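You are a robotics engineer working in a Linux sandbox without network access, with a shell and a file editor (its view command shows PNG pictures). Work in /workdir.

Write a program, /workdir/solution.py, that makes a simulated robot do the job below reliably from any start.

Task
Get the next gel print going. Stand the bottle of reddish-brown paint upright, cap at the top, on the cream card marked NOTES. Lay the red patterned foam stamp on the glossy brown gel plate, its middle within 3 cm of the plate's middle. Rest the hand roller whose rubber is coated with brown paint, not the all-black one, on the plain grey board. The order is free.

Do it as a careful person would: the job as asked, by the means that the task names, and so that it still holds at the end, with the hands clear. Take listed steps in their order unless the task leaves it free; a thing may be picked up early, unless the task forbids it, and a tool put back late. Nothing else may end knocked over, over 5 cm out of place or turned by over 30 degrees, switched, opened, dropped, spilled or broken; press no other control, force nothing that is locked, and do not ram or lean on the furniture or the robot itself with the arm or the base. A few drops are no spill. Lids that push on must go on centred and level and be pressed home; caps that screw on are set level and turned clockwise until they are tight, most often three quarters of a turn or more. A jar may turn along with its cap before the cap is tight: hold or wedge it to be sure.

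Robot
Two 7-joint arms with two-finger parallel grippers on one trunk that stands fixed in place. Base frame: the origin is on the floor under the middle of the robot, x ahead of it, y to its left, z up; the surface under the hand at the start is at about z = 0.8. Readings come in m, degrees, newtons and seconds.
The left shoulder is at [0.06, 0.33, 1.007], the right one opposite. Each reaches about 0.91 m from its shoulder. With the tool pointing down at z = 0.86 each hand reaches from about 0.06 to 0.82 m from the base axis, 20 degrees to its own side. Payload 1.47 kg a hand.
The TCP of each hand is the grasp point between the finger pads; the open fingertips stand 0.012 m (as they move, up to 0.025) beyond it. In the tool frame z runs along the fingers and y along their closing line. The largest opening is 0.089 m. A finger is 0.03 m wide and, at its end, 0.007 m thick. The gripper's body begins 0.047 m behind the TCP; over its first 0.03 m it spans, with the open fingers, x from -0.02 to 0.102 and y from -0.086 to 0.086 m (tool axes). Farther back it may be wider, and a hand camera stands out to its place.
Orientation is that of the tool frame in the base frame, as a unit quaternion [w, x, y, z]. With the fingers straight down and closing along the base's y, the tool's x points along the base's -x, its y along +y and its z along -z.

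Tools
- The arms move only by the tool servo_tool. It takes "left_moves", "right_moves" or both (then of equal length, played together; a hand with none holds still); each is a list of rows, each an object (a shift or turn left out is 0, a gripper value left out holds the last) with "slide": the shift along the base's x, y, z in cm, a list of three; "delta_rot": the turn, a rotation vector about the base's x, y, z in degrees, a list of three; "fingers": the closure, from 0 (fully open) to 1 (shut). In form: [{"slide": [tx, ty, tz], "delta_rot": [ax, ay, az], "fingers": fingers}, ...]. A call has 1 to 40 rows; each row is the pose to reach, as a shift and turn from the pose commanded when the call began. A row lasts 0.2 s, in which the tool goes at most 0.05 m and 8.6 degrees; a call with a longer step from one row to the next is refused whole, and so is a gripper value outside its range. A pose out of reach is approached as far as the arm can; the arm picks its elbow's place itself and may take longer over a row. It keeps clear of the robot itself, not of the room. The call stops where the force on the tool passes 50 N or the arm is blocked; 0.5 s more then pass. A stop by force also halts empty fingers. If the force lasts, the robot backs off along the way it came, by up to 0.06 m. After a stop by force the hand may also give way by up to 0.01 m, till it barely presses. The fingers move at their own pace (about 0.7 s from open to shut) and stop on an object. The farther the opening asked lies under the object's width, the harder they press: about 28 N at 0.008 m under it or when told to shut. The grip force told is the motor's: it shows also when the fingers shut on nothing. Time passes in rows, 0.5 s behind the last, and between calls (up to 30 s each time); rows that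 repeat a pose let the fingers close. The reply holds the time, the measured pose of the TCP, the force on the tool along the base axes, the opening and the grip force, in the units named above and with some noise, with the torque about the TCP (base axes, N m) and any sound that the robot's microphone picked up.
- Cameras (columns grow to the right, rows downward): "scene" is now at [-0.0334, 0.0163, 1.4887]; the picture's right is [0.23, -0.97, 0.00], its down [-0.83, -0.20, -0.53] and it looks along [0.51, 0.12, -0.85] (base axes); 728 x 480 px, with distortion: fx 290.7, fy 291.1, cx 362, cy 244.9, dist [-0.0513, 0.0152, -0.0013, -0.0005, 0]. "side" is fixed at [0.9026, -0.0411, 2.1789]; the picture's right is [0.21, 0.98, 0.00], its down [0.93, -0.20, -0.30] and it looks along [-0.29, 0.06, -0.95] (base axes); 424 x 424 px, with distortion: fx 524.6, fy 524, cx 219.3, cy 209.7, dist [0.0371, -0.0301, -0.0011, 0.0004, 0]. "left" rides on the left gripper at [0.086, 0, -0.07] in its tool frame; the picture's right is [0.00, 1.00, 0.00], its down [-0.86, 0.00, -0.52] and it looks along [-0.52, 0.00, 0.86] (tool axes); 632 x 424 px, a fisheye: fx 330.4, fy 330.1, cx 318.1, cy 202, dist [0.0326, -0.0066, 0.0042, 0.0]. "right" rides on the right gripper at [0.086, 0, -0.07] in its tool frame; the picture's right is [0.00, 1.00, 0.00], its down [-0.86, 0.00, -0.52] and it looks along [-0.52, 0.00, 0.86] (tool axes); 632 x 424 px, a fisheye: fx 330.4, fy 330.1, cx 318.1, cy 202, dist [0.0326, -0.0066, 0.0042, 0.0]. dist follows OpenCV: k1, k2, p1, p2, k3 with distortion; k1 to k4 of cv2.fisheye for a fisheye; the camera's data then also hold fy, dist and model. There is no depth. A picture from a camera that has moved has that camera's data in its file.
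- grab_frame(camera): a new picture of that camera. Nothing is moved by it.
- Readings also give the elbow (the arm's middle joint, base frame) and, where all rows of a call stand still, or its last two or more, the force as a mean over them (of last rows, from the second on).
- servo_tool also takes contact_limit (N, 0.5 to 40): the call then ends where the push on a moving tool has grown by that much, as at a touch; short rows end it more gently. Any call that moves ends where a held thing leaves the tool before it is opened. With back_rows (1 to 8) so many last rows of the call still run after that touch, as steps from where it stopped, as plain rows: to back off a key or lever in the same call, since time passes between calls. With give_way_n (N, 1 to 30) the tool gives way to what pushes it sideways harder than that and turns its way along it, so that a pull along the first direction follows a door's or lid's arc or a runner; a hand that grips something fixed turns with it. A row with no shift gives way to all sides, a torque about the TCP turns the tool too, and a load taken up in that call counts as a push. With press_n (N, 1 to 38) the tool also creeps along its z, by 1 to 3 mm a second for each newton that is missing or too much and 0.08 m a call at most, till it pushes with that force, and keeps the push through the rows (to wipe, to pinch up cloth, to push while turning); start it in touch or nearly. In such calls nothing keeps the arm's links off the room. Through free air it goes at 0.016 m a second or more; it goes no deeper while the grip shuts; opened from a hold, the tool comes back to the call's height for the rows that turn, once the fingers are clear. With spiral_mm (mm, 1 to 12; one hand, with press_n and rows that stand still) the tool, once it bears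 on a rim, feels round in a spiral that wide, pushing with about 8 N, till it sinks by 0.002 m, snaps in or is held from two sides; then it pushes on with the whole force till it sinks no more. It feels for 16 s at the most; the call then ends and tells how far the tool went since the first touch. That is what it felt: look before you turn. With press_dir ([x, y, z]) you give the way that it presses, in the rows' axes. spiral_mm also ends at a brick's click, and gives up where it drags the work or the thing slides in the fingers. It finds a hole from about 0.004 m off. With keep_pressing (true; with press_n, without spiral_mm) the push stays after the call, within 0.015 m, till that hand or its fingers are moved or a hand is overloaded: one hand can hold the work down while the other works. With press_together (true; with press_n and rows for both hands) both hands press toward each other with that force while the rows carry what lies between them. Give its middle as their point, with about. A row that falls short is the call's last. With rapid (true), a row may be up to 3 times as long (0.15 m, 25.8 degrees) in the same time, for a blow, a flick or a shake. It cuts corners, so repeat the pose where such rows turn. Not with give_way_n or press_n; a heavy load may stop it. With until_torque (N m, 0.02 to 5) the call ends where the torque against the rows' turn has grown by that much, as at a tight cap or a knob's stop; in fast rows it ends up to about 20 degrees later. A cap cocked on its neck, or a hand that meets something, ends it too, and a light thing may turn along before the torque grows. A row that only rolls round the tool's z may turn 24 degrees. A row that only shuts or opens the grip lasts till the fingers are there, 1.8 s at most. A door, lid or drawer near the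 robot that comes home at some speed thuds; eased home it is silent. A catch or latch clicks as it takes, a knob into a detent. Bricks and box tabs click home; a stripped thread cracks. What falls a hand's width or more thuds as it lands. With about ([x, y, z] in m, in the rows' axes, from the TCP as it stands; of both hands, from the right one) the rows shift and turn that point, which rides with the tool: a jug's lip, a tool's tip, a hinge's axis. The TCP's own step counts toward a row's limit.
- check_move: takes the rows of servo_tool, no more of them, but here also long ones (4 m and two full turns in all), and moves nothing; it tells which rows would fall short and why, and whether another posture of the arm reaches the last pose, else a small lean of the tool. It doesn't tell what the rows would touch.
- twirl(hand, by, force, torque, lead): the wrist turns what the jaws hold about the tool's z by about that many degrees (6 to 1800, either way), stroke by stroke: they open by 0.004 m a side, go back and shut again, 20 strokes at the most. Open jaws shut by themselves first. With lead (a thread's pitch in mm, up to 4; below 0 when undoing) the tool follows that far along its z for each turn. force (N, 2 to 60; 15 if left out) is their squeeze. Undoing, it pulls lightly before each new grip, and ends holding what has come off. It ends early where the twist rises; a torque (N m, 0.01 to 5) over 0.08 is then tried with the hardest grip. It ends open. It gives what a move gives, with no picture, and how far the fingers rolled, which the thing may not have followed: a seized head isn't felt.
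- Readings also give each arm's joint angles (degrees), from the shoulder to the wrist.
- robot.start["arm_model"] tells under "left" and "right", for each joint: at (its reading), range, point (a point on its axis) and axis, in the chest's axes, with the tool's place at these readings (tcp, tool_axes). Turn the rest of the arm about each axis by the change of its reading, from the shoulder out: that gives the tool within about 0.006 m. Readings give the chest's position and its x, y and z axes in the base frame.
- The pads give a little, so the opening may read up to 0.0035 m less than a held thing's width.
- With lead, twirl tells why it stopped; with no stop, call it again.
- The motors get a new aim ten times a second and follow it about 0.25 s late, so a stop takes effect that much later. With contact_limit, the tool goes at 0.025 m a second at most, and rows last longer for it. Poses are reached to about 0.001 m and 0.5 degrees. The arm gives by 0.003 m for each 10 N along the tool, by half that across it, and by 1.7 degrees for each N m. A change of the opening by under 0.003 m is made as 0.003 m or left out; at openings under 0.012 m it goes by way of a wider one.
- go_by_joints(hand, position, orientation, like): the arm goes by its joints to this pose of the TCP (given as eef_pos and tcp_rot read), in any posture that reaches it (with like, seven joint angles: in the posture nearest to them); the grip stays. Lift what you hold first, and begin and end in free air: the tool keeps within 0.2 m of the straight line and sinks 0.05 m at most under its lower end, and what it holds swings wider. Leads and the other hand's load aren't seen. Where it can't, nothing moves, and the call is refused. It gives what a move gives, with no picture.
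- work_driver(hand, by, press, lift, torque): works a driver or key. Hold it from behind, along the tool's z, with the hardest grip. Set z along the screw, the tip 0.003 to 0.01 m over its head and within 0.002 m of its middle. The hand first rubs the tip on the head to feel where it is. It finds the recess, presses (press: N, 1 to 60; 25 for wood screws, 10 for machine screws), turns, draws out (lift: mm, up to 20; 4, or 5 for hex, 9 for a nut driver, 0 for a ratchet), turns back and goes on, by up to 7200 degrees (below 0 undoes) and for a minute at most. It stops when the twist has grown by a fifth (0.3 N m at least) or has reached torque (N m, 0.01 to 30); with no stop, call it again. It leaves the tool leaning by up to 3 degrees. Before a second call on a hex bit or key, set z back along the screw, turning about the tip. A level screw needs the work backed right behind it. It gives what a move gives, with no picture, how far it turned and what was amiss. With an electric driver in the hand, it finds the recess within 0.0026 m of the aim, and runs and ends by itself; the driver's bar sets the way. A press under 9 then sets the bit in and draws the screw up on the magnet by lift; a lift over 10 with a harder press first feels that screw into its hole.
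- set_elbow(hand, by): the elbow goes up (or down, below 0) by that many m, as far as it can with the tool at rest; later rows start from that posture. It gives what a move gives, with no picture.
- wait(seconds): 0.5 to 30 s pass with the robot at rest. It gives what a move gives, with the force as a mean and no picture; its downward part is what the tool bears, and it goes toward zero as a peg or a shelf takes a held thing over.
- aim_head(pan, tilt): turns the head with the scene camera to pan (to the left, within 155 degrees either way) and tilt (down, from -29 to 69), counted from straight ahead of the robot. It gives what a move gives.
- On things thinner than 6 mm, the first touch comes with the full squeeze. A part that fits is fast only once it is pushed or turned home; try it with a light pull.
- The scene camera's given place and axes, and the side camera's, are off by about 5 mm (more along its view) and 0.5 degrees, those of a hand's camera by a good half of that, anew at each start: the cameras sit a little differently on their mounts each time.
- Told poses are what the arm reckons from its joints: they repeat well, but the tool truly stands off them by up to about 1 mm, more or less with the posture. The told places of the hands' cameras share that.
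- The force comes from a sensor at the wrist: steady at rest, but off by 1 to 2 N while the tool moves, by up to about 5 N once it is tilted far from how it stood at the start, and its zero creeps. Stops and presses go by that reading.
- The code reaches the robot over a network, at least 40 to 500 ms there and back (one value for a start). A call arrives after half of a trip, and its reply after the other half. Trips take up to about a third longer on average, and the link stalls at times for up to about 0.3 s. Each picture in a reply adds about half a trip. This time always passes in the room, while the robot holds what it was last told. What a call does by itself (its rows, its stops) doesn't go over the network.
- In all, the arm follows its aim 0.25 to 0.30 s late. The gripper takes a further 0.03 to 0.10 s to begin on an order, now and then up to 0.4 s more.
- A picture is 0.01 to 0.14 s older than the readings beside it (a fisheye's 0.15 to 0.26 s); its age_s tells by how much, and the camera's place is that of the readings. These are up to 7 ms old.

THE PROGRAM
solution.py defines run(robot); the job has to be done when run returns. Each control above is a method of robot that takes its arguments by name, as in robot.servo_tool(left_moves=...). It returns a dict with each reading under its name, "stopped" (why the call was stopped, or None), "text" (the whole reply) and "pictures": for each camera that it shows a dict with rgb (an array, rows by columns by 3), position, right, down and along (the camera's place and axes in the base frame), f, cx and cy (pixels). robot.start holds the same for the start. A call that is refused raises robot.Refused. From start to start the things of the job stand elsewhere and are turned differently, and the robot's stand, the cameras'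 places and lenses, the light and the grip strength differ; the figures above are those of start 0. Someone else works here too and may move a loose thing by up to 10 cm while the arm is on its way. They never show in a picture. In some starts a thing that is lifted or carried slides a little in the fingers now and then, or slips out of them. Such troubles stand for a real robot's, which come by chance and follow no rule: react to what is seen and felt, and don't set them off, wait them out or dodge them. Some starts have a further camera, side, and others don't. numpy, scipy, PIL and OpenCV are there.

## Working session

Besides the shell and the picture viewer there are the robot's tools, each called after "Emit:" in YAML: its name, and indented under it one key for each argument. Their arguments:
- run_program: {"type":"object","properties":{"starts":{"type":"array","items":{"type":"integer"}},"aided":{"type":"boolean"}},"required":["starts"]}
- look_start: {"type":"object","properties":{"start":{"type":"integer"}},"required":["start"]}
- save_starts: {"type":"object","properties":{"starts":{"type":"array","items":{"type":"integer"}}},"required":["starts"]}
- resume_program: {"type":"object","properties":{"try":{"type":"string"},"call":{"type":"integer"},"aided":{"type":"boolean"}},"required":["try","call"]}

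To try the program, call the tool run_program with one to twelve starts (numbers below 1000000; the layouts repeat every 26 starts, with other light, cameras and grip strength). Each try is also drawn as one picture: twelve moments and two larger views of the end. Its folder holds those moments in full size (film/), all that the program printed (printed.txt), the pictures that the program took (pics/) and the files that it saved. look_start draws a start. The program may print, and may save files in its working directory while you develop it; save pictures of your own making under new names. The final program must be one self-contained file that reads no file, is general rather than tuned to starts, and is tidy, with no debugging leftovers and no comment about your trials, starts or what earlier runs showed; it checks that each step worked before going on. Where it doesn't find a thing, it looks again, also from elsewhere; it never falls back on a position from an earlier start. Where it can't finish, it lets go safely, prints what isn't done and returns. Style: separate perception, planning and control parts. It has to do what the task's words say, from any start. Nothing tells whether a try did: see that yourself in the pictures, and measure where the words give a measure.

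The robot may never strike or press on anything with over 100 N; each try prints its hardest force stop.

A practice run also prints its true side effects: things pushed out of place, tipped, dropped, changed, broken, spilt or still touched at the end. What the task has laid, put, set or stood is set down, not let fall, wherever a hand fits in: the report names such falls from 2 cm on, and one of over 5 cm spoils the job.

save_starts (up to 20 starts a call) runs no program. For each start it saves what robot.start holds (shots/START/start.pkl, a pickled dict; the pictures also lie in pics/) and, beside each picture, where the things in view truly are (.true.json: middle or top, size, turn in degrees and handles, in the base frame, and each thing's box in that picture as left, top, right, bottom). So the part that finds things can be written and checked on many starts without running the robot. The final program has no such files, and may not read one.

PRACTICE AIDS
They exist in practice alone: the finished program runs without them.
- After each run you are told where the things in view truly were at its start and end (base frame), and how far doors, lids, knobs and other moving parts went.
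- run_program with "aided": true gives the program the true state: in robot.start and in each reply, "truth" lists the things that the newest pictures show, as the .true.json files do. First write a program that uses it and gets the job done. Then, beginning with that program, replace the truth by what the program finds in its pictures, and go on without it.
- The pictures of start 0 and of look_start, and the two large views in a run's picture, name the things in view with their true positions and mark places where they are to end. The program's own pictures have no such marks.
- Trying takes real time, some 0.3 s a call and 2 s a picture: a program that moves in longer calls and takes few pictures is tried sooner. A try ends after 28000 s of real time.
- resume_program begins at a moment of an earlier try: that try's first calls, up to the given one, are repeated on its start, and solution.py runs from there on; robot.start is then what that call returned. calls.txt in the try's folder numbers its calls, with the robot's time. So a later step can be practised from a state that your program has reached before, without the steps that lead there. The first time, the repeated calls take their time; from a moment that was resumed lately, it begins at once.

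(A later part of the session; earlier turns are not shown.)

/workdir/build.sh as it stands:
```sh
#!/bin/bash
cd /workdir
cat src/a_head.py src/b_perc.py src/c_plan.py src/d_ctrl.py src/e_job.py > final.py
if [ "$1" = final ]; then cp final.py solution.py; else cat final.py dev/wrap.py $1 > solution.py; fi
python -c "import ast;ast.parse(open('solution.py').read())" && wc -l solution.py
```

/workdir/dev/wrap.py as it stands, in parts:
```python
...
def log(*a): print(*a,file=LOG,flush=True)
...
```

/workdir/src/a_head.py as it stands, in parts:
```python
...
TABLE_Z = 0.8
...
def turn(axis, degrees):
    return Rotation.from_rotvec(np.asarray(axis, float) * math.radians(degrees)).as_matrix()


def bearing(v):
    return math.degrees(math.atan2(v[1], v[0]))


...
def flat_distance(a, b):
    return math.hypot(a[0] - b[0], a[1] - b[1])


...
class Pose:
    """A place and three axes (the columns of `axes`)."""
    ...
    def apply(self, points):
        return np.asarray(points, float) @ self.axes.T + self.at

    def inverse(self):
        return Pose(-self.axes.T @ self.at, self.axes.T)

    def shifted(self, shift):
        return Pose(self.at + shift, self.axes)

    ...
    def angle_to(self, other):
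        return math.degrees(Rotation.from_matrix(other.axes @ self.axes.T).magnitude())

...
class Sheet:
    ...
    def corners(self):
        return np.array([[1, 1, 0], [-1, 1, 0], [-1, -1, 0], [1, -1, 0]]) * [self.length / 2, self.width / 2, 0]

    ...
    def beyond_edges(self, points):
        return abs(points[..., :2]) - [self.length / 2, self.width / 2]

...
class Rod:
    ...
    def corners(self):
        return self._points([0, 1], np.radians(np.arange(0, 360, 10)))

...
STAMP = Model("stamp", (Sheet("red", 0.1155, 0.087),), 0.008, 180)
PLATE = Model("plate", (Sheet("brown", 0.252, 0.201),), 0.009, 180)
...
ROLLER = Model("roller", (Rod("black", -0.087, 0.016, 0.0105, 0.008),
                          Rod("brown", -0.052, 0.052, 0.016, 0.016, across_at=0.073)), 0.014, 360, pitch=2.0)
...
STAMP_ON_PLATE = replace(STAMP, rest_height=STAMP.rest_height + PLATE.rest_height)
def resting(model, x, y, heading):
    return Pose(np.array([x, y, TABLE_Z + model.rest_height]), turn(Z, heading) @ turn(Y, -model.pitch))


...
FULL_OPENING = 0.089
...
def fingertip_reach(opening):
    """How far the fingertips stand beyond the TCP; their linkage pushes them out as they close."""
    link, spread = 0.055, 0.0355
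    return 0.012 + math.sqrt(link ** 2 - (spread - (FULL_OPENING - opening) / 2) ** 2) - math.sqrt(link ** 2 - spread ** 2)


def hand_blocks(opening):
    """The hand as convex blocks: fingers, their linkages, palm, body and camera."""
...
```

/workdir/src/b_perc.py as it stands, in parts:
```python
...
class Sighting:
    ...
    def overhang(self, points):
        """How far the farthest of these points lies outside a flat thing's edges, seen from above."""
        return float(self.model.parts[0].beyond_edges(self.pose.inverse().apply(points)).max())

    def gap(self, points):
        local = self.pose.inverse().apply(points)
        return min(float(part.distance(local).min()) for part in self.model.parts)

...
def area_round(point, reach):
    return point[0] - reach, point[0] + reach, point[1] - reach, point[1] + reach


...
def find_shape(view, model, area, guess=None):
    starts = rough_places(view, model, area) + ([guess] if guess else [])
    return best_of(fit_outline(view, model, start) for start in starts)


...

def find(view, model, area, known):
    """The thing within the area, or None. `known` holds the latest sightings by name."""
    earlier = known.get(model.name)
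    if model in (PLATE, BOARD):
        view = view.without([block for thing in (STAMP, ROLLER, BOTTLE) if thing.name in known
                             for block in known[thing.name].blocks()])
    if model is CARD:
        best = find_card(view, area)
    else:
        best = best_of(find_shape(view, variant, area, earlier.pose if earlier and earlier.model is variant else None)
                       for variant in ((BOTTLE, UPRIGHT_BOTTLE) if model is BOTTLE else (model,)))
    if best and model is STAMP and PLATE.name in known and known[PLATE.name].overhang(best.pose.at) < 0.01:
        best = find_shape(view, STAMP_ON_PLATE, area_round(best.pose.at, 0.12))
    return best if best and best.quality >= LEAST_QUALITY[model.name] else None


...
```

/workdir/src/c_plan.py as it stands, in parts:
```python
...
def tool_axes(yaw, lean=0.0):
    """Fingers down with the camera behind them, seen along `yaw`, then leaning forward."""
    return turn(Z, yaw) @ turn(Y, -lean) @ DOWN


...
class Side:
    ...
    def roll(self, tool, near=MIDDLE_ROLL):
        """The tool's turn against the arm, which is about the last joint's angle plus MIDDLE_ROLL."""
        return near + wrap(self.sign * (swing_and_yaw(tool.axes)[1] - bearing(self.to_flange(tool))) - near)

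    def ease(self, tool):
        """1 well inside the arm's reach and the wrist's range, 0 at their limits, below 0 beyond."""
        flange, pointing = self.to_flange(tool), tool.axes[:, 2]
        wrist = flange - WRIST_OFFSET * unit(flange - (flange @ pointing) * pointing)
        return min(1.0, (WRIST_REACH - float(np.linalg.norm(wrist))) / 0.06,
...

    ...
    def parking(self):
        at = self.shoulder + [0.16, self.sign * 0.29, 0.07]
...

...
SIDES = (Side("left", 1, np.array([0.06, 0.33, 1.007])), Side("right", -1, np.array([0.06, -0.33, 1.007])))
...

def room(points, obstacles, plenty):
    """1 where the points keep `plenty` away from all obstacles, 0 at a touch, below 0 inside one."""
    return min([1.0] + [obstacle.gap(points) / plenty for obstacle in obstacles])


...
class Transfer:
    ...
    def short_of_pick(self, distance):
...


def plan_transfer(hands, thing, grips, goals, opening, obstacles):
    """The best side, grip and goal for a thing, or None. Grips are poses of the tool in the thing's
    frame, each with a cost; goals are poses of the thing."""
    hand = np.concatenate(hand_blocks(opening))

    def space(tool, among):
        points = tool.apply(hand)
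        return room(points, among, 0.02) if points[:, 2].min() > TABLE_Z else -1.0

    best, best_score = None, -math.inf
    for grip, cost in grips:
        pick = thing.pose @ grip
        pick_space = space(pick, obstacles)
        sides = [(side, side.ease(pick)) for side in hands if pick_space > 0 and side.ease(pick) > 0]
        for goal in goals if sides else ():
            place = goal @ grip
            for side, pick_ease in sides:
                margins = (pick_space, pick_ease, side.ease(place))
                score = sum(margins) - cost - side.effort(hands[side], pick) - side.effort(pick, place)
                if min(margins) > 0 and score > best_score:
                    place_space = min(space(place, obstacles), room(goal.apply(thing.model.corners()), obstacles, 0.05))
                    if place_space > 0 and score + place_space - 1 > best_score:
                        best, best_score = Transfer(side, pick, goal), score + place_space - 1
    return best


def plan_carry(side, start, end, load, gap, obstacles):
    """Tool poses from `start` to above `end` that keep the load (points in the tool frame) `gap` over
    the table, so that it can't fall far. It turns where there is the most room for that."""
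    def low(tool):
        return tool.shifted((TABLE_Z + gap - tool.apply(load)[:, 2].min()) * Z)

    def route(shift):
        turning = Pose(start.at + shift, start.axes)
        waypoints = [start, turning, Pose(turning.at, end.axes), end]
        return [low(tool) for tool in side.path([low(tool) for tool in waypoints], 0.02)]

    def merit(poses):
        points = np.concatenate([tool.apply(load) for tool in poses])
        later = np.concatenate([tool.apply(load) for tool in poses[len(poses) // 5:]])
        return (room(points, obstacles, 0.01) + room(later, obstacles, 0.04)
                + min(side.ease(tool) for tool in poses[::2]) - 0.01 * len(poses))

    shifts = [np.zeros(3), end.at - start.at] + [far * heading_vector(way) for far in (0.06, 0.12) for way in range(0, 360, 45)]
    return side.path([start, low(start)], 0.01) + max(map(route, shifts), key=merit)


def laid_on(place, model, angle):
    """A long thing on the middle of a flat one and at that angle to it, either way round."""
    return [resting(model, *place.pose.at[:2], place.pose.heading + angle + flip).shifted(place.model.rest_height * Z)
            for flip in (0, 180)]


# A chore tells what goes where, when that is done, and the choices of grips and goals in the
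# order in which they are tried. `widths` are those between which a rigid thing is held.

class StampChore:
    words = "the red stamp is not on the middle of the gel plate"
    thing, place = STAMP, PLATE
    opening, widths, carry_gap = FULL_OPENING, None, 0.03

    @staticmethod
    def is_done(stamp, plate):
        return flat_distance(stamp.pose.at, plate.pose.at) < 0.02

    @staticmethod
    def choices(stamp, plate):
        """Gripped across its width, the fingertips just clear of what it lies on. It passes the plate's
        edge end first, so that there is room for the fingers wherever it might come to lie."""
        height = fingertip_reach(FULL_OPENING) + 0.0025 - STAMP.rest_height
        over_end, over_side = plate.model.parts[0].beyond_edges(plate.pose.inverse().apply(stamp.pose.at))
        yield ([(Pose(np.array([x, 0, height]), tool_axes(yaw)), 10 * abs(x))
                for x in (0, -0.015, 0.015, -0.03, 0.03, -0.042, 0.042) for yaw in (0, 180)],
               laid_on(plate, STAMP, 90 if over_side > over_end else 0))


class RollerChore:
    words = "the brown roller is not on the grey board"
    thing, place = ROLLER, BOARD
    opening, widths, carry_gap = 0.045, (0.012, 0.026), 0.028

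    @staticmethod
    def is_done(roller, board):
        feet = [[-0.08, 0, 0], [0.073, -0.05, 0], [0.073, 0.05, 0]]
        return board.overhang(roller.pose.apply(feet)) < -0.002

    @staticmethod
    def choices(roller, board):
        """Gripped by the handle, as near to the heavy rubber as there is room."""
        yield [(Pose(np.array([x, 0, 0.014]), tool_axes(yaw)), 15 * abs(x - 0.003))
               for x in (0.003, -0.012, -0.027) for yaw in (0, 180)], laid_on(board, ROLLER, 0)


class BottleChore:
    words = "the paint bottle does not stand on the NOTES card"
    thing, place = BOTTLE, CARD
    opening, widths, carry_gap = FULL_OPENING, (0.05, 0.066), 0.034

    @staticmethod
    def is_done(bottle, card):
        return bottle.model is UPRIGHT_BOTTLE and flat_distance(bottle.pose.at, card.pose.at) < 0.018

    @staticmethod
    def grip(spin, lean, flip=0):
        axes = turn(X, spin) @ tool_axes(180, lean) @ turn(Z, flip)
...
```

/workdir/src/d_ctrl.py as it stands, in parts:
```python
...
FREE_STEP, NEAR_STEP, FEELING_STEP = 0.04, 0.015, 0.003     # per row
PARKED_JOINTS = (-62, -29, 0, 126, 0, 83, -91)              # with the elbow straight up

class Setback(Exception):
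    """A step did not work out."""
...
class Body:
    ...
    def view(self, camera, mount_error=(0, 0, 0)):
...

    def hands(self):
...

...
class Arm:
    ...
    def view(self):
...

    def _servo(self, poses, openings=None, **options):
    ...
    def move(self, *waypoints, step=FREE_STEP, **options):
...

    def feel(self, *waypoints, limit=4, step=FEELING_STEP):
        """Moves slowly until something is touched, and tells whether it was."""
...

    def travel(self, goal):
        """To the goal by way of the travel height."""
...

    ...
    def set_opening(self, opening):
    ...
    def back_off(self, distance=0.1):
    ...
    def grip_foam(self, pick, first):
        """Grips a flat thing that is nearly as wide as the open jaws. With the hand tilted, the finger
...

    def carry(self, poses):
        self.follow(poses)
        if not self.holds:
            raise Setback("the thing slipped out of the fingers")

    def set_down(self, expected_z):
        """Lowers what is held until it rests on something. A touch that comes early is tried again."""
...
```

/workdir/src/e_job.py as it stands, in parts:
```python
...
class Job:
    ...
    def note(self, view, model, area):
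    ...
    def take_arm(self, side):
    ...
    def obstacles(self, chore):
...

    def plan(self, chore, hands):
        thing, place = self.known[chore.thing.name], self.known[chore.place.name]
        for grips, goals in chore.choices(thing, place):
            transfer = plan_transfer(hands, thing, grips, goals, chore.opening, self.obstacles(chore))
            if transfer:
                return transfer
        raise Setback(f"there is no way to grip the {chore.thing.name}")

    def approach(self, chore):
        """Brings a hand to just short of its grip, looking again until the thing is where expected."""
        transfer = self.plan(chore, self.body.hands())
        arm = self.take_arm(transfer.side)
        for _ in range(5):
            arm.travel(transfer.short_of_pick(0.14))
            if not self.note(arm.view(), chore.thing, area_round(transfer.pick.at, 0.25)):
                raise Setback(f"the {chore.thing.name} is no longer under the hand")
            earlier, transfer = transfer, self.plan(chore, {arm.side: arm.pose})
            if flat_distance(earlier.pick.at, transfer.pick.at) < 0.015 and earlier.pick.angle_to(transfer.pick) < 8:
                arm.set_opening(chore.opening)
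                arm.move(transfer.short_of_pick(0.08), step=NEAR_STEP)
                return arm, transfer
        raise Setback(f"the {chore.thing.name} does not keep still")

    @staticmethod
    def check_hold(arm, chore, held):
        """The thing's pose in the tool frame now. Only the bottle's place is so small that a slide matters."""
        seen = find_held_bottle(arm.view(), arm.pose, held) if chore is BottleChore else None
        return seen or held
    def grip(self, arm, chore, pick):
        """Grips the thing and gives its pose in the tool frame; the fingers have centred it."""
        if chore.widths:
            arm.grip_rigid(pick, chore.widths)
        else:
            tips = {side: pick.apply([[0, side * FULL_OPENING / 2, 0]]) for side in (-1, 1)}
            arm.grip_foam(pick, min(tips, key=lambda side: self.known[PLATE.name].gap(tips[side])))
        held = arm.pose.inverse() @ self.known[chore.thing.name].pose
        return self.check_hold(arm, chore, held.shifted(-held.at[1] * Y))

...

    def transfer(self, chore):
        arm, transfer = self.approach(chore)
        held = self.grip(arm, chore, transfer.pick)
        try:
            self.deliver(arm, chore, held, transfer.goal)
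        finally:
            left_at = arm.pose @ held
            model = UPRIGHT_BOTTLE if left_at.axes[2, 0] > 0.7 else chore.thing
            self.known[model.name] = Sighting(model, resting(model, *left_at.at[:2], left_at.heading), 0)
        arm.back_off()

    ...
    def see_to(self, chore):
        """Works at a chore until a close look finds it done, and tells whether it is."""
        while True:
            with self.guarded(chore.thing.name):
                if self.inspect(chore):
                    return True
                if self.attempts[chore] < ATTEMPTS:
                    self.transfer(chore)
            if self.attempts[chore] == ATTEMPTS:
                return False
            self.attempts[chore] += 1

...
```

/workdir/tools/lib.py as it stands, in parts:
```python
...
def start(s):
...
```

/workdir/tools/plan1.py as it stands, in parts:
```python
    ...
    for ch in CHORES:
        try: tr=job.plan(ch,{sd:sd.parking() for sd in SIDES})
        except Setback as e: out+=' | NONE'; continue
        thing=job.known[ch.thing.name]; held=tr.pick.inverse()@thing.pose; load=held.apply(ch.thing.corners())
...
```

```bash
cd /workdir && python - <<'EOF'
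def sub(f,a,b,n=1):
    s=open(f).read(); assert s.count(a)>=1,(f,a); open(f,'w').write(s.replace(a,b) if n==0 else s.replace(a,b,n))
C='src/c_plan.py'
s=open(C).read()
a=s.index('def plan_transfer'); b=s.index('def plan_carry')
s=s[:a]+'''def plan_transfer(chore, hands, thing, place, obstacles):
    """The best side, grip and goal for a thing among the chore's first workable choices, or None."""
    hand = np.concatenate(hand_blocks(chore.opening))

    def space(tool, clearance=0.0):
        points = tool.apply(hand)
        return room(points, obstacles, 0.02, clearance) if points[:, 2].min() > TABLE_Z else -1.0

    def scored(grip, cost, goals):
        pick = thing.pose @ grip
        pick_space = space(pick, chore.clearance)
        sides = [side for side in hands if pick_space > 0 and side.ease(pick) > 0]
        for goal, goal_space in goals if sides else ():
            release = goal @ grip
            release_space = min(space(release), goal_space)
            for side in sides:
                margins = (pick_space, side.ease(pick), release_space, side.ease(release))
                if min(margins) > 0:
                    effort = side.effort(hands[side], pick) + side.effort(pick, release)
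                    yield sum(margins) - cost - effort, Transfer(side, pick, goal)

    for grips, goals in chore.choices(thing, place):
        goals = [(goal, room(goal.apply(thing.model.corners()), obstacles, 0.05)) for goal in goals]
        options = [option for grip, cost in grips for option in scored(grip, cost, goals)]
        if options:
            return max(options, key=lambda option: option[0])[1]
    return None


def plan_drag(hands, stamp, plate):
    """The side and pose with which shut fingertips touch the stamp's middle, and a shift away from the plate."""
    at = stamp.pose.at + fingertip_reach(0) * Z
    side, pose = max(((side, Pose(at, tool_axes(yaw))) for side in hands for yaw in range(0, 360, 30)),
                     key=lambda option: option[0].ease(option[1]) - option[0].effort(hands[option[0]], option[1]))
    return side, pose, 0.07 * plate.outward(stamp.pose.at)


'''+s[b:]
s=s.replace('''def room(points, obstacles, plenty):
    """1 where the points keep `plenty` away from all obstacles, 0 at a touch, below 0 inside one."""
    return min([1.0] + [obstacle.gap(points) / plenty for obstacle in obstacles])''','''def room(points, obstacles, plenty, least=0.0):
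    """1 where the points keep `plenty` away from all obstacles, 0 where they keep only `least`."""
    return min([1.0] + [(obstacle.gap(points) - least) / (plenty - least) for obstacle in obstacles])''')
s=s.replace('''def laid_on(place, model, angle):
    """A long thing on the middle of a flat one and at that angle to it, either way round."""
    return [resting(model, *place.pose.at[:2], place.pose.heading + angle + flip).shifted(place.model.rest_height * Z)
            for flip in (0, 180)]


# A chore tells what goes where, when that is done, and the choices of grips and goals in the
# order in which they are tried. `widths` are those between which a rigid thing is held.
''','''def laid_on(place, model, heading):
    """A long thing on the middle of a flat one, either way round."""
    return [resting(model, *place.pose.at[:2], heading + flip).shifted(place.model.rest_height * Z) for flip in (0, 180)]


# A chore tells what goes where and when that is done. Its choices come in the order in which they
# are tried: grips (poses of the tool in the thing's frame, each with a cost) and goals (poses of the
# thing). `opening` is that of the fingers on their way in, `clearance` the room they need there,
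# `widths` the range in which they stop on a rigid thing, and `carry_gap` its height when carried.
''')
s=s.replace("opening, widths, carry_gap = FULL_OPENING, None, 0.03","opening, clearance, widths, carry_gap = FULL_OPENING, 0.009, None, 0.03")
s=s.replace("opening, widths, carry_gap = 0.045, (0.012, 0.026), 0.028","opening, clearance, widths, carry_gap = 0.045, 0.0, (0.012, 0.026), 0.028")
s=s.replace("opening, widths, carry_gap = FULL_OPENING, (0.05, 0.066), 0.034","opening, clearance, widths, carry_gap = FULL_OPENING, 0.0, (0.05, 0.066), 0.034")
s=s.replace('''        over_end, over_side = plate.model.parts[0].beyond_edges(plate.pose.inverse().apply(stamp.pose.at))
''','')
s=s.replace("laid_on(plate, STAMP, 90 if over_side > over_end else 0))","laid_on(plate, STAMP, bearing(plate.outward(stamp.pose.at))))")
s=s.replace("laid_on(board, ROLLER, 0)","laid_on(board, ROLLER, board.pose.heading)")
open(C,'w').write(s)
sub('src/b_perc.py','''    def gap(self, points):''','''    def outward(self, point):
        """The direction in which a flat thing's edge faces, of the edge that is nearest to the point."""
        local = self.pose.inverse().apply(point)
        axis = self.model.parts[0].beyond_edges(local).argmax()
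        return self.pose.axes[:, axis] * math.copysign(1, local[axis])

    def gap(self, points):''')
D='src/d_ctrl.py'
sub(D,'PARKED_JOINTS = (-62, -29, 0, 126, 0, 83, -91)              # with the elbow straight up','PARKED_JOINTS = (-18, -35, -31, 125, -17, 86, -72)          # from here the elbow stays high over the table')
sub(D,'''    def carry(self, poses):''','''    def drag(self, touch, shift):
        """Slides a flat thing along under the shut fingertips, which meet it at the pose `touch`."""
        self.travel(touch.shifted(0.05 * Z))
        self.set_opening(0)
        if not self.feel(touch.shifted(-0.006 * Z), limit=3):
            raise Setback("the fingertips found nothing to slide")
        stopped = self._servo([self.pose.shifted(share * shift) for share in np.linspace(0, 1, 20)], press_n=5)
        if stopped:
            raise Setback(f"the {self.side.name} arm was {stopped}")
        self.back_off()

    def carry(self, poses):''')
E='src/e_job.py'
s=open(E).read()
a=s.index('    def plan(self'); b=s.index('    @staticmethod\n    def check_hold')
s=s[:a]+'''    def plan(self, chore, hands):
        thing, place = self.known[chore.thing.name], self.known[chore.place.name]
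        return plan_transfer(chore, hands, thing, place, self.obstacles(chore))

    def make_room(self, chore):
        """For a thing that can't be gripped where it lies. The stamp can be slid away from the plate."""
        if chore is not StampChore:
            raise Setback(f"there is no way to grip the {chore.thing.name}")
        side, touch, shift = plan_drag(self.body.hands(), self.known[STAMP.name], self.known[PLATE.name])
        self.take_arm(side).drag(touch, shift)

    def approach(self, arm, chore, transfer):
        """Brings the hand to just short of its grip, looking again until the thing is where expected."""
        for _ in range(5):
            arm.travel(transfer.short_of_pick(0.14))
            if not self.note(arm.view(), chore.thing, area_round(transfer.pick.at, 0.25)):
                raise Setback(f"the {chore.thing.name} is no longer under the hand")
            earlier, transfer = transfer, self.plan(chore, {arm.side: arm.pose})
            if not transfer:
                raise Setback(f"this hand can no longer grip the {chore.thing.name}")
            if flat_distance(earlier.pick.at, transfer.pick.at) < 0.015 and earlier.pick.angle_to(transfer.pick) < 8:
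                arm.set_opening(chore.opening)
                arm.move(transfer.short_of_pick(0.08), step=NEAR_STEP)
                return transfer
        raise Setback(f"the {chore.thing.name} does not keep still")

'''+s[b:]
s=s.replace('''    def transfer(self, chore):
        arm, transfer = self.approach(chore)
''','''    def handle(self, chore):
        transfer = self.plan(chore, self.body.hands())
        if not transfer:
            self.make_room(chore)
            return
        arm = self.take_arm(transfer.side)
        transfer = self.approach(arm, chore, transfer)
''').replace('self.transfer(chore)','self.handle(chore)')
open(E,'w').write(s)
sub('tools/plan1.py','''        try: tr=job.plan(ch,{sd:sd.parking() for sd in SIDES})
        except Setback as e: out+=' | NONE'; continue''','''        tr=job.plan(ch,{sd:sd.parking() for sd in SIDES})
        if not tr: out+=' | NONE'; continue''')
EOF
cat > dev/sab.py <<'EOF'

# sabotage of the first delivery of each chore
def _scenario(robot):
    z=robot.start['left_eef_pos'][2]
    return SCEN[min(SCEN,key=lambda k:abs(k-z))]
_deliver=Job.deliver; USED=set()
def deliver(self,arm,chore,held,goal):
    sc=_scenario(self.body.robot).get(chore.thing.name)
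    if sc is None or chore in USED: return _deliver(self,arm,chore,held,goal)
    USED.add(chore); others=[t for t in self.obstacles(chore) if t.model is not chore.place]; load=held.apply(chore.thing.corners())
    if isinstance(sc,float):
        ps=plan_carry(arm.side,arm.pose,goal@held.inverse(),load,chore.carry_gap,others); arm.carry(ps[:int(len(ps)*sc)])
    else:
        p=self.known[chore.place.name].pose.at
        gs=[resting(chore.thing,p[0]+sc[0],p[1]+sc[1],sc[2]+f) for f in ((0,180) if chore is StampChore else (0,))]
        g=max(gs,key=lambda g:arm.side.ease(g@held.inverse()))
        arm.carry(plan_carry(arm.side,arm.pose,g@held.inverse(),load,0.02 if chore is StampChore else 0.012,others))
        if chore is BottleChore: arm.set_down((g@held.inverse()).at[2])
    arm.set_opening(chore.opening); raise Setback('SABOTAGE')
Job.deliver=deliver
EOF
cat > dev/s1.py <<'EOF'
SCEN={1.0389:dict(stamp=(0.0,0.125,90),roller=0.7,bottle=0.45),        #12 end-first across the edge
      1.104:dict(stamp=(0.0,0.149,0),roller=0.85,bottle=0.85),         #16 beside the plate
      1.0645:dict(stamp=(0.02,0.12,10),bottle=0.62),                   #17 sideways across the edge
      1.0992:dict(stamp=(0.0,0.104,80),bottle=(0.0,-0.02,90)),         #20 middle just off the plate
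      }
EOF
cat dev/s1.py dev/sab.py > dev/x3.py; ./build.sh dev/x3.py && python tools/plan1.py | cut -c1-200 | sed -n '1,4p;19p'
```

```text
1313 solution.py
 0 | l x  0 e1.0/1.0 r167>113 h130 n38 c 93/ 84 | r x  3 e0.9/1.0 r 47> 91 h 69 n35 c 48/ 71 | l x 15 e0.9/1.0 r 48>123 h 58 n59 c 54/ 47 lean28 0.4s
 1 | l x  0 e1.0/1.0 r185>116 h123 n42 c 93/ 84 | r x  3 e1.0/1.0 r216>159 h 51 n19 c 48/ 55 | l x 15 e0.9/1.0 r 47>123 h 58 n56 c 37/ 60 lean28 0.4s
 2 | l x  0 e1.0/1.0 r120>116 h 79 n25 c123/ 92 | r x  3 e1.0/1.0 r 71>182 h 81 n44 c 45/ 69 | l x 15 e0.9/0.8 r 47>185 h 58 n68 c 41/ 60 lean28 0.5s
 3 | l x  0 e1.0/1.0 r147>113 h159 n40 c 77/ 81 | r x  3 e1.0/1.0 r175>216 h 35 n34 c  2/ 43 | l x 15 e0.9/1.0 r 48>103 h 58 n56 c 47/ 60 lean28 0.4s
18 | l x  0 e1.0/1.0 r223>127 h280 n58 c 93/ 84 | l x  3 e1.0/1.0 r 66> 58 h 69 n12 c 45/ 71 | l x 15 e1.0/1.0 r 58> 98 h 35 n53 c 51/ 35 lean28 0.4s
```

Emit:
run_program:
  starts: [12,16,17,20]
  aided: true

```text
start 12: the program ran to its end; ended at 407 s after 203 calls; force stops 0; side effects: none; picture: runs/016_start12/film.png
truly, at the start (base frame, m): burnt sienna paint bottle middle [0.552, -0.11, 0.829], turned -90.0 degrees; chipboard journal card middle [0.739, 0.071, 0.801], turned 11.0 degrees; damask foam stamp middle [0.415, 0.494, 0.804], turned -92.0 degrees; gel plate face top [0.48, 0.1, 0.809], turned -90.0 degrees; sienna brayer middle [0.32, -0.1, 0.813], turned -90.0 degrees; greyboard cover middle [0.432, -0.372, 0.801], turned -135.0 degrees; gel printing plate middle [0.48, 0.1, 0.804], turned -90.0 degrees; sienna brayer roller middle [0.4, -0.1, 0.816], turned to -2.6 degrees (shut 0.0, open 360.0); burnt sienna paint bottle lid middle [0.48, -0.11, 0.829], turned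 to 0.0 degrees (shut 0.0, open 150.0)
truly, at the end (base frame, m): burnt sienna paint bottle middle [0.739, 0.071, 0.87], turned -30.0 degrees; chipboard journal card middle [0.739, 0.071, 0.801], turned 11.0 degrees; damask foam stamp middle [0.481, 0.1, 0.813], turned 0.0 degrees; gel plate face top [0.48, 0.1, 0.809], turned -90.0 degrees; sienna brayer middle [0.427, -0.367, 0.816], turned -135.0 degrees; greyboard cover middle [0.432, -0.372, 0.801], turned -135.0 degrees; sienna brayer roller middle [0.484, -0.424, 0.818], turned to -18.5 degrees (shut 0.0, open 360.0)
truly, parts that move: sienna brayer roller turns from 0 (shut) to 360 (open) degrees: -2.6 at the start, -18.6 to -1.3 on the way, -18.5 at the end; burnt sienna paint bottle lid turns from 0 (shut) to 150 (open) degrees: 0 at the start, 0 to 0 on the way, -0 at the end; spare black brayer roller turns from 0 (shut) to 360 (open) degrees: 0 at the start, 0 to 0 on the way, 0 at the end; pewter grey paint tube lid turns from 0 (shut) to 150 (open) degrees: -0 at the start, -0 to -0 on the way, -0 at the end; lime green paint bottle lid turns from 0 (shut) to 150 (open) degrees: 0 at the start, 0 to 0 on the way, 0 at the end
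Setback with the stamp: SABOTAGE.
Setback with the stamp: the left arm was stopped in row 9 (left hand): the held thing left the tool; the commanded pose is now the measured one.
Setback with the roller: SABOTAGE.
Setback with the bottle: SABOTAGE.
Done: stamp, roller and bottle are in their places.

start 16: the program ran to its end; ended at 410 s after 189 calls; force stops 0; side effects: none; picture: runs/016_start16/film.png
truly, at the start (base frame, m): burnt sienna paint bottle middle [0.552, -0.11, 0.829], turned -90.0 degrees; chipboard journal card middle [0.791, 0.07, 0.801], turned -25.0 degrees; damask foam stamp middle [0.427, 0.445, 0.804], turned -27.0 degrees; gel plate face top [0.48, 0.1, 0.809], turned -90.0 degrees; sienna brayer middle [0.354, -0.109, 0.813], turned 53.0 degrees; greyboard cover middle [0.357, -0.297, 0.801], turned -59.0 degrees; burnt sienna paint bottle lid middle [0.48, -0.11, 0.829], turned to 0.0 degrees (shut 0.0, open 150.0); sienna brayer roller middle [0.291, -0.061, 0.816], turned to -2.5 degrees (shut 0.0, open 360.0); gel printing plate middle [0.48, 0.1, 0.804], turned -90.0 degrees; bottom tea-dyed page middle [0.71, -0.335, 0.8], its own corners [[0.567, -0.232, 0.8], [0.574, -0.448, 0.801], [0.853, -0.438, 0.8], [0.846, -0.222, 0.8]], 100% lying open; middle tea-dyed page middle [0.713, -0.339, 0.801], its own corners [[0.574, -0.23, 0.8], [0.572, -0.446, 0.801], [0.851, -0.448, 0.8], [0.853, -0.232, 0.801]], 100% lying open; top tea-dyed page middle [0.716, -0.343, 0.801], its own corners [[0.582, -0.228, 0.801], [0.571, -0.444, 0.801], [0.85, -0.458, 0.801], [0.861, -0.243, 0.801]], 100% lying open
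truly, at the end (base frame, m): burnt sienna paint bottle middle [0.792, 0.07, 0.87], turned 49.0 degrees; chipboard journal card middle [0.791, 0.07, 0.801], turned -25.0 degrees; damask foam stamp middle [0.48, 0.1, 0.813], turned -180.0 degrees; gel plate face top [0.48, 0.1, 0.809], turned -90.0 degrees; sienna brayer middle [0.351, -0.301, 0.816], turned -59.0 degrees; greyboard cover middle [0.351, -0.293, 0.801], turned -61.0 degrees
truly, parts that move: burnt sienna paint bottle lid turns from 0 (shut) to 150 (open) degrees: 0 at the start, 0 to 0 on the way, -0 at the end; sienna brayer roller turns from 0 (shut) to 360 (open) degrees: -2.5 at the start, -19.2 to -2.5 on the way, -16.2 at the end; pewter grey paint tube lid turns from 0 (shut) to 150 (open) degrees: -0 at the start, -0 to -0 on the way, -0 at the end; lime green paint bottle lid turns from 0 (shut) to 150 (open) degrees: 0 at the start, 0 to 0 on the way, 0 at the end; turquoise paint tube lid turns from 0 (shut) to 150 (open) degrees: -0 at the start, -0 to -0 on the way, -0 at the end; spare black brayer roller turns from 0 (shut) to 360 (open) degrees: 0 at the start, 0 to 0 on the way, 0 at the end
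Setback with the stamp: SABOTAGE.
Setback with the roller: SABOTAGE.
Setback with the bottle: SABOTAGE.
Done: stamp, roller and bottle are in their places.

start 17: the program ran to its end; ended at 412 s after 201 calls; force stops 1, the hardest at 50 N; side effects: none; picture: runs/016_start17/film.png
truly, at the start (base frame, m): burnt sienna paint bottle middle [0.502, -0.06, 0.829], turned -90.0 degrees; chipboard journal card middle [0.651, 0.146, 0.801], turned 45.0 degrees; damask foam stamp middle [0.348, 0.51, 0.804], turned 111.0 degrees; gel plate face top [0.43, 0.15, 0.809], turned -90.0 degrees; sienna brayer middle [0.302, -0.051, 0.813], turned 96.0 degrees; greyboard cover middle [0.38, -0.399, 0.801], turned -146.0 degrees; burnt sienna paint bottle lid middle [0.43, -0.06, 0.829], turned to 0.0 degrees (shut 0.0, open 150.0); gel printing plate middle [0.43, 0.15, 0.804], turned -90.0 degrees; sienna brayer roller middle [0.223, -0.059, 0.816], turned to -2.5 degrees (shut 0.0, open 360.0); bottom tea-dyed page middle [0.66, -0.285, 0.8], its own corners [[0.517, -0.182, 0.8], [0.524, -0.398, 0.801], [0.803, -0.388, 0.8], [0.796, -0.172, 0.8]], 100% lying open; middle tea-dyed page middle [0.663, -0.289, 0.801], its own corners [[0.524, -0.18, 0.8], [0.523, -0.396, 0.801], [0.801, -0.398, 0.8], [0.803, -0.182, 0.801]], 100% lying open; top tea-dyed page middle [0.666, -0.293, 0.801], its own corners [[0.532, -0.178, 0.801], [0.521, -0.394, 0.801], [0.8, -0.408, 0.801], [0.811, -0.193, 0.801]], 100% lying open; small teal and brown print middle [0.743, 0.351, 0.8], its own corners [[0.66, 0.382, 0.8], [0.734, 0.263, 0.8], [0.826, 0.32, 0.801], [0.752, 0.439, 0.8]], 100% lying open; spare black brayer middle [0.618, -0.49, 0.813], turned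 -87.0 degrees
truly, at the end (base frame, m): burnt sienna paint bottle middle [0.652, 0.144, 0.87], turned 3.0 degrees; chipboard journal card middle [0.651, 0.146, 0.801], turned 45.0 degrees; damask foam stamp middle [0.45, 0.278, 0.81], turned 100.0 degrees; gel plate face top [0.43, 0.15, 0.809], turned -90.0 degrees; sienna brayer middle [0.384, -0.407, 0.816], turned 34.0 degrees; greyboard cover middle [0.38, -0.399, 0.801], turned -146.0 degrees; sienna brayer roller middle [0.34, -0.341, 0.818], turned to -2.7 degrees (shut 0.0, open 360.0)
truly, parts that move: burnt sienna paint bottle lid turns from 0 (shut) to 150 (open) degrees: 0 at the start, 0 to 0 on the way, -0 at the end; sienna brayer roller turns from 0 (shut) to 360 (open) degrees: -2.5 at the start, -3 to -2.5 on the way, -2.7 at the end; spare black brayer roller turns from 0 (shut) to 360 (open) degrees: 0 at the start, 0 to 0 on the way, 0 at the end; lime green paint bottle lid turns from 0 (shut) to 150 (open) degrees: 0 at the start, 0 to 0 on the way, 0 at the end
Setback with the stamp: SABOTAGE.
Setback with the stamp: the left arm was stopped in row 14 (left hand): the force on the tool passed its limit at 50 N (the readings are from after the stop); the commanded pose is now the measured one.
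Setback with the bottle: SABOTAGE.
Not done: the red stamp is not on the middle of the gel plate.

start 20: the program ran to its end; ended at 333 s after 159 calls; force stops 0; side effects: none; picture: runs/016_start20/film.png
truly, at the start (base frame, m): burnt sienna paint bottle middle [0.502, -0.06, 0.829], turned -90.0 degrees; chipboard journal card middle [0.745, 0.158, 0.801], turned 180.0 degrees; damask foam stamp middle [0.348, 0.498, 0.804], turned -22.0 degrees; gel plate face top [0.43, 0.15, 0.809], turned -90.0 degrees; sienna brayer middle [0.321, -0.049, 0.813], turned 87.0 degrees; greyboard cover middle [0.345, -0.275, 0.801], turned -69.0 degrees; burnt sienna paint bottle lid middle [0.43, -0.06, 0.829], turned to 0.0 degrees (shut 0.0, open 150.0); sienna brayer roller middle [0.241, -0.044, 0.816], turned to -2.5 degrees (shut 0.0, open 360.0); gel printing plate middle [0.43, 0.15, 0.804], turned -90.0 degrees; bottom tea-dyed page middle [0.66, -0.285, 0.8], its own corners [[0.517, -0.182, 0.8], [0.524, -0.398, 0.801], [0.803, -0.388, 0.8], [0.796, -0.172, 0.8]], 100% lying open; middle tea-dyed page middle [0.663, -0.289, 0.801], its own corners [[0.524, -0.18, 0.8], [0.523, -0.396, 0.801], [0.801, -0.398, 0.8], [0.803, -0.182, 0.801]], 100% lying open
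truly, at the end (base frame, m): burnt sienna paint bottle middle [0.746, 0.157, 0.87], turned 19.0 degrees; chipboard journal card middle [0.745, 0.158, 0.801], turned 180.0 degrees; damask foam stamp middle [0.431, 0.154, 0.813], turned 0.0 degrees; gel plate face top [0.43, 0.15, 0.809], turned -90.0 degrees; sienna brayer middle [0.339, -0.277, 0.816], turned -69.0 degrees; greyboard cover middle [0.345, -0.275, 0.801], turned -69.0 degrees
truly, parts that move: burnt sienna paint bottle lid turns from 0 (shut) to 150 (open) degrees: 0 at the start, 0 to 0 on the way, -0 at the end; sienna brayer roller turns from 0 (shut) to 360 (open) degrees: -2.5 at the start, -9.8 to -2.1 on the way, -9.8 at the end; spare black brayer roller turns from 0 (shut) to 360 (open) degrees: 0 at the start, 0 to 0 on the way, 0 at the end; lime green paint bottle lid turns from 0 (shut) to 150 (open) degrees: 0 at the start, 0 to 0 on the way, 0 at the end; pewter grey paint tube lid turns from 0 (shut) to 150 (open) degrees: -0 at the start, -0 to -0 on the way, -0 at the end; turquoise paint tube lid turns from 0 (shut) to 150 (open) degrees: -0 at the start, -0 to -0 on the way, -0 at the end
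Setback with the stamp: SABOTAGE.
Setback with the bottle: the left arm was stopped in row 23 (left hand): the held thing left the tool; the commanded pose is now the measured one.
Done: stamp, roller and bottle are in their places.
```

```bash
cd /workdir && cat > tools/seg.sh <<'EOF'
# seg.sh run pattern before after [occurrence]
f=runs/$1/log.txt; n=$(grep -n "$2" $f | sed -n "${5:-1}p" | cut -d: -f1)
sed -n "$((n-$3)),$((n+$4))p" $f | grep -v "^\[.*snap" | sed 's/ q \[.*\] ez/ ez/; s/ (.* hand): the/:/' | cut -c1-${W:-165}
EOF
chmod +x tools/seg.sh; tools/seg.sh 016_start17 "SABOTAGE" 3 32; echo; tools/seg.sh 016_start16 "SABOTAGE" 3 26
```

```text
      TRUE ask foam stamp [0.345, 0.517, 0.806] -> [0.45, 0.27, 0.818] yaw 111.0 -> 100.0 tilt 0  in left: [ 1. -1. 17.]
[30] t67 L n1  f0.00 [0.4495, 0.2695, 0.8351] ez 1.301 F [-0.2, 0.1, -0.3] w 0.0887 0.0 
      TRUE ask foam stamp [0.45, 0.27, 0.818] -> [0.45, 0.27, 0.811] yaw 100.0 -> 100.0 tilt 7  in left: [ 1. -0. 24.]
PRINT Setback with the stamp: SABOTAGE.
[31] t68 L n1  f0.00 [0.4495, 0.2695, 0.8351] ez 1.301 F [-0.3, 0.1, -0.2] w 0.0887 0.2 
[32] t70 L n7   [0.4496, 0.2689, 0.9149] ez 1.3048 F [-0.2, 0.3, -0.1] w 0.0887 0.1 
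[33] t71 L n1  f0.00 [0.4496, 0.269, 0.9147] ez 1.3051 F [0.0, 0.1, 0.0] w 0.0887 0.1 
[34] t73 L n11   [0.4127, 0.2698, 1.0001] ez 1.247 F [-0.3, 0.1, -0.2] w 0.0887 0.0 
   see stamp q0.96 [0.449 0.269] 10 err [-1. -1.] 0.2 
[37] t77 L n8   [0.394, 0.1624, 0.9995] ez 1.2579 F [-0.3, 0.0, -0.4] w 0.0887 0.1 
   see plate q0.85 [0.43 0.15] 0 err [-0. -0.] 0.2 
[40] t81 L n12   [0.4485, 0.2685, 0.8826] ez 1.304 F [-0.2, 0.0, 0.2] w 0.0887 0.1 
[41] t83 L n1  f1.00 [0.4484, 0.2684, 0.8827] ez 1.304 F [-0.2, 0.0, 0.1] w 0.0 18.9 
[42] t87 L n20 feel  [0.4491, 0.2688, 0.839] ez 1.3021 F [-1.1, 0.5, 1.7] w 0.0 19.1 STOP 17: force on the tool changed by as muc
[43] t91 L n20   [0.4491, 0.3387, 0.8256] ez 1.301 F [-0.1, -0.4, 0.2] w 0.0 18.9 
[44] t94 L n8   [0.4485, 0.3381, 0.9256] ez 1.3039 F [-0.2, -0.1, -0.2] w 0.0 19.4 
[45] t95 L n1  f0.00 [0.4486, 0.3382, 0.9256] ez 1.3039 F [-0.1, -0.1, -0.1] w 0.0887 0.1 
[46] t98 L n11   [0.4141, 0.2816, 0.9998] ez 1.245 F [-0.1, -0.1, -0.3] w 0.0887 0.0 
   see stamp q0.96 [0.449 0.269] 10 err [-1. -2.] 0.2 
[49] t102 L n8   [0.4008, 0.1736, 1.0005] ez 1.26 F [0.0, -0.2, -0.2] w 0.0887 0.0 
   see plate q0.86 [0.43 0.15] 0 err [-0. -0.] 0.3 
[52] t106 L n11   [0.4496, 0.2696, 0.8824] ez 1.304 F [-0.2, -0.2, 0.1] w 0.0887 0.1 
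[53] t107 L n1  f1.00 [0.4495, 0.2695, 0.8824] ez 1.304 F [0.0, -0.2, 0.0] w 0.0 19.7 
[54] t111 L n20 feel  [0.4495, 0.2691, 0.84] ez 1.3021 F [-0.1, -0.1, -0.1] w 0.0 20.1 STOP 16: force on the tool changed by as muc
[55] t114 L n20   [0.4483, 0.3095, 0.8351] ez 1.3021 F [-0.2, 0.5, 0.5] w 0.0 0.1 STOP 14: force on the tool passed its limit 
PRINT Setback with the stamp: the left arm was stopped in row 14: force on the tool passed its limit at 50 N (the readings are from after the stop); the commanded po
[56] t115 L n1  f0.61 [0.4499, 0.3082, 0.8361] ez 1.3021 F [1.6, 0.2, 2.0] w 0.0347 0.1 
[57] t117 L n7   [0.4485, 0.3095, 0.9148] ez 1.304 F [0.1, -0.3, -0.1] w 0.0347 0.0 
[58] t118 L n1  f0.00 [0.4485, 0.3095, 0.9148] ez 1.304 F [0.0, -0.1, -0.2] w 0.0887 0.1 
[59] t121 L n11   [0.414, 0.2813, 1.0001] ez 1.2441 F [0.0, 0.1, -0.4] w 0.0887 0.1 
   see stamp q0.94 [0.449 0.269] 10 err [-1. -2.] 0.0 

      TRUE ask foam stamp [0.421, 0.448, 0.805] -> [0.48, 0.249, 0.817] yaw -26.0 -> -90.0 tilt 0  in left: [ 0. -0. 18.]
[31] t76 L n1  f0.00 [0.4797, 0.2493, 0.8352] ez 1.2949 F [-0.1, 0.0, 0.2] w 0.0888 0.0 
      TRUE ask foam stamp [0.48, 0.249, 0.817] -> [0.48, 0.249, 0.804] yaw -90.0 -> -90.0 tilt 0  in left: [ 0.  0. 31.]
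PRINT Setback with the stamp: SABOTAGE.
[32] t77 L n1  f0.00 [0.4797, 0.2493, 0.8352] ez 1.2949 F [-0.1, -0.1, 0.3] w 0.0888 0.1 
[33] t79 L n7   [0.4798, 0.2492, 0.9155] ez 1.303 F [0.0, -0.1, 0.0] w 0.0888 0.1 
[34] t80 L n1  f0.00 [0.4799, 0.2492, 0.9157] ez 1.303 F [0.0, -0.3, 0.0] w 0.0888 0.1 
[35] t82 L n10   [0.4424, 0.2502, 0.9997] ez 1.2648 F [0.7, -0.6, 0.6] w 0.0888 0.0 
   see stamp q1.00 [0.48  0.249] 0 err [-0. -0.] 0.2 
[38] t87 L n8   [0.4445, 0.1118, 1.0002] ez 1.289 F [0.9, -0.6, 0.7] w 0.0888 0.1 
   see plate q0.86 [0.48 0.1 ] 0 err [ 0. -0.] 0.2 
[41] t91 L n12   [0.4804, 0.2485, 0.8821] ez 1.301 F [0.1, 0.0, 0.4] w 0.0888 0.0 
[42] t93 L n1  f1.00 [0.4804, 0.2485, 0.8823] ez 1.301 F [0.2, 0.1, 0.5] w 0.0 22.1 
[43] t98 L n20 feel  [0.4796, 0.2485, 0.8325] ez 1.295 F [0.0, 0.0, 0.2] w 0.0 22.0 STOP 19: force on the tool changed by as muc
[44] t102 L n20   [0.4796, 0.3182, 0.8312] ez 1.2969 F [0.2, -2.8, 4.6] w 0.0 21.9 
      TRUE ask foam stamp [0.48, 0.249, 0.804] -> [0.482, 0.303, 0.803] yaw -90.0 -> -90.0 tilt 0  in left: [ 2. 15. 28.]
[45] t105 L n8   [0.4794, 0.3192, 0.93] ez 1.3042 F [0.2, -0.3, 0.0] w 0.0 22.1 
[46] t106 L n1  f0.00 [0.4794, 0.3192, 0.9299] ez 1.3042 F [0.1, -0.2, 0.0] w 0.0888 0.0 
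[47] t109 L n11   [0.4443, 0.2617, 0.9997] ez 1.2711 F [1.3, -0.6, 0.6] w 0.0888 0.0 
   see stamp q1.00 [0.48  0.304] 0 err [-1. -0.] 0.2 
[50] t113 L n8   [0.4522, 0.1229, 1.0001] ez 1.2949 F [1.4, -0.4, 0.4] w 0.0888 0.1 
   see plate q0.88 [0.48 0.1 ] 0 err [0. 0.] 0.3 
[53] t118 L n14   [0.4802, 0.3036, 0.9544] ez 1.305 F [0.1, 0.1, 0.3] w 0.0888 0.0 
   see stamp q0.99 [0.481 0.304] 0 err [-0.  0.] 0.3 
[56] t121 L n1  f0.00 [0.4802, 0.3036, 0.9546] ez 1.305 F [0.1, 0.3, 0.2] w 0.0888 0.0 
```

```bash
cd /workdir && python - <<'EOF'
def sub(f,a,b,n=1):
    s=open(f).read(); assert s.count(a)>=1,(f,a); open(f,'w').write(s.replace(a,b) if n==0 else s.replace(a,b,n))
P='src/b_perc.py'
sub(P,'''def find(view, model, area, known):''','''def with_plate_under(view, stamp, plate):
    """The stamp as it must lie if it reaches over the plate: flat on it, or leaning on its edge."""
    middle_out = plate.overhang(stamp.pose.at)
    if middle_out < 0:
        return find_shape(view, STAMP_ON_PLATE, area_round(stamp.pose.at, 0.12))
    corners = stamp.pose.apply(STAMP.corners())
    rim = np.linspace(corners, np.roll(corners, 1, 0), 10).reshape(-1, 3)
    if min(map(plate.overhang, rim)) > -0.002:
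        return stamp
    end_out = plate.overhang(corners)
    lean = turn(np.cross(Z, plate.outward(stamp.pose.at)), math.degrees(PLATE.rest_height / end_out))
    rise = PLATE.rest_height * (1 - middle_out / end_out)
    return Sighting(STAMP_ON_PLATE, Pose(stamp.pose.at + rise * Z, lean @ stamp.pose.axes), stamp.quality)


def find(view, model, area, known):''')
sub(P,'''    if best and model is STAMP and PLATE.name in known and known[PLATE.name].overhang(best.pose.at) < 0.01:
        best = find_shape(view, STAMP_ON_PLATE, area_round(best.pose.at, 0.12))
''','''    if best and model is STAMP and PLATE.name in known:
        best = with_plate_under(view, best, known[PLATE.name])
''')
C='src/c_plan.py'
sub(C,'''def plan_drag(''','''def plan_first_finger(pick, plate):
    """The side (-1 or 1 along the tool's y) of the finger that nudges the stamp: up its slope where
    it leans, else away from the plate."""
    slope = pick.axes[2, 1]
    if abs(slope) > 0.04:
        return -1 if slope > 0 else 1
    return min((-1, 1), key=lambda side: plate.gap(pick.apply([side * FULL_OPENING / 2 * Y])))


def plan_drag(''')
sub('src/e_job.py','''            tips = {side: pick.apply([[0, side * FULL_OPENING / 2, 0]]) for side in (-1, 1)}
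            arm.grip_foam(pick, min(tips, key=lambda side: self.known[PLATE.name].gap(tips[side])))
''','''            arm.grip_foam(pick, plan_first_finger(pick, self.known[PLATE.name]))
''')
EOF
cat > dev/s1.py <<'EOF'
SCEN={1.0645:dict(stamp=(0.02,0.12,10),bottle=(0.0,-0.03,-70)),        #17
      1.069:dict(stamp=(0.03,0.14,45),bottle=(0.02,-0.06,60)),          #21
      1.1123:dict(stamp=(-0.12,0.12,30),bottle=(0.0,0.0,100)),          #22 at the plate's corner
      1.0456:dict(stamp=(0.0,0.136,0),bottle=0.55),                     #23 small overlap
      }
EOF
cat dev/s1.py dev/sab.py > dev/x3.py; ./build.sh dev/x3.py
```

```text
1336 solution.py
```

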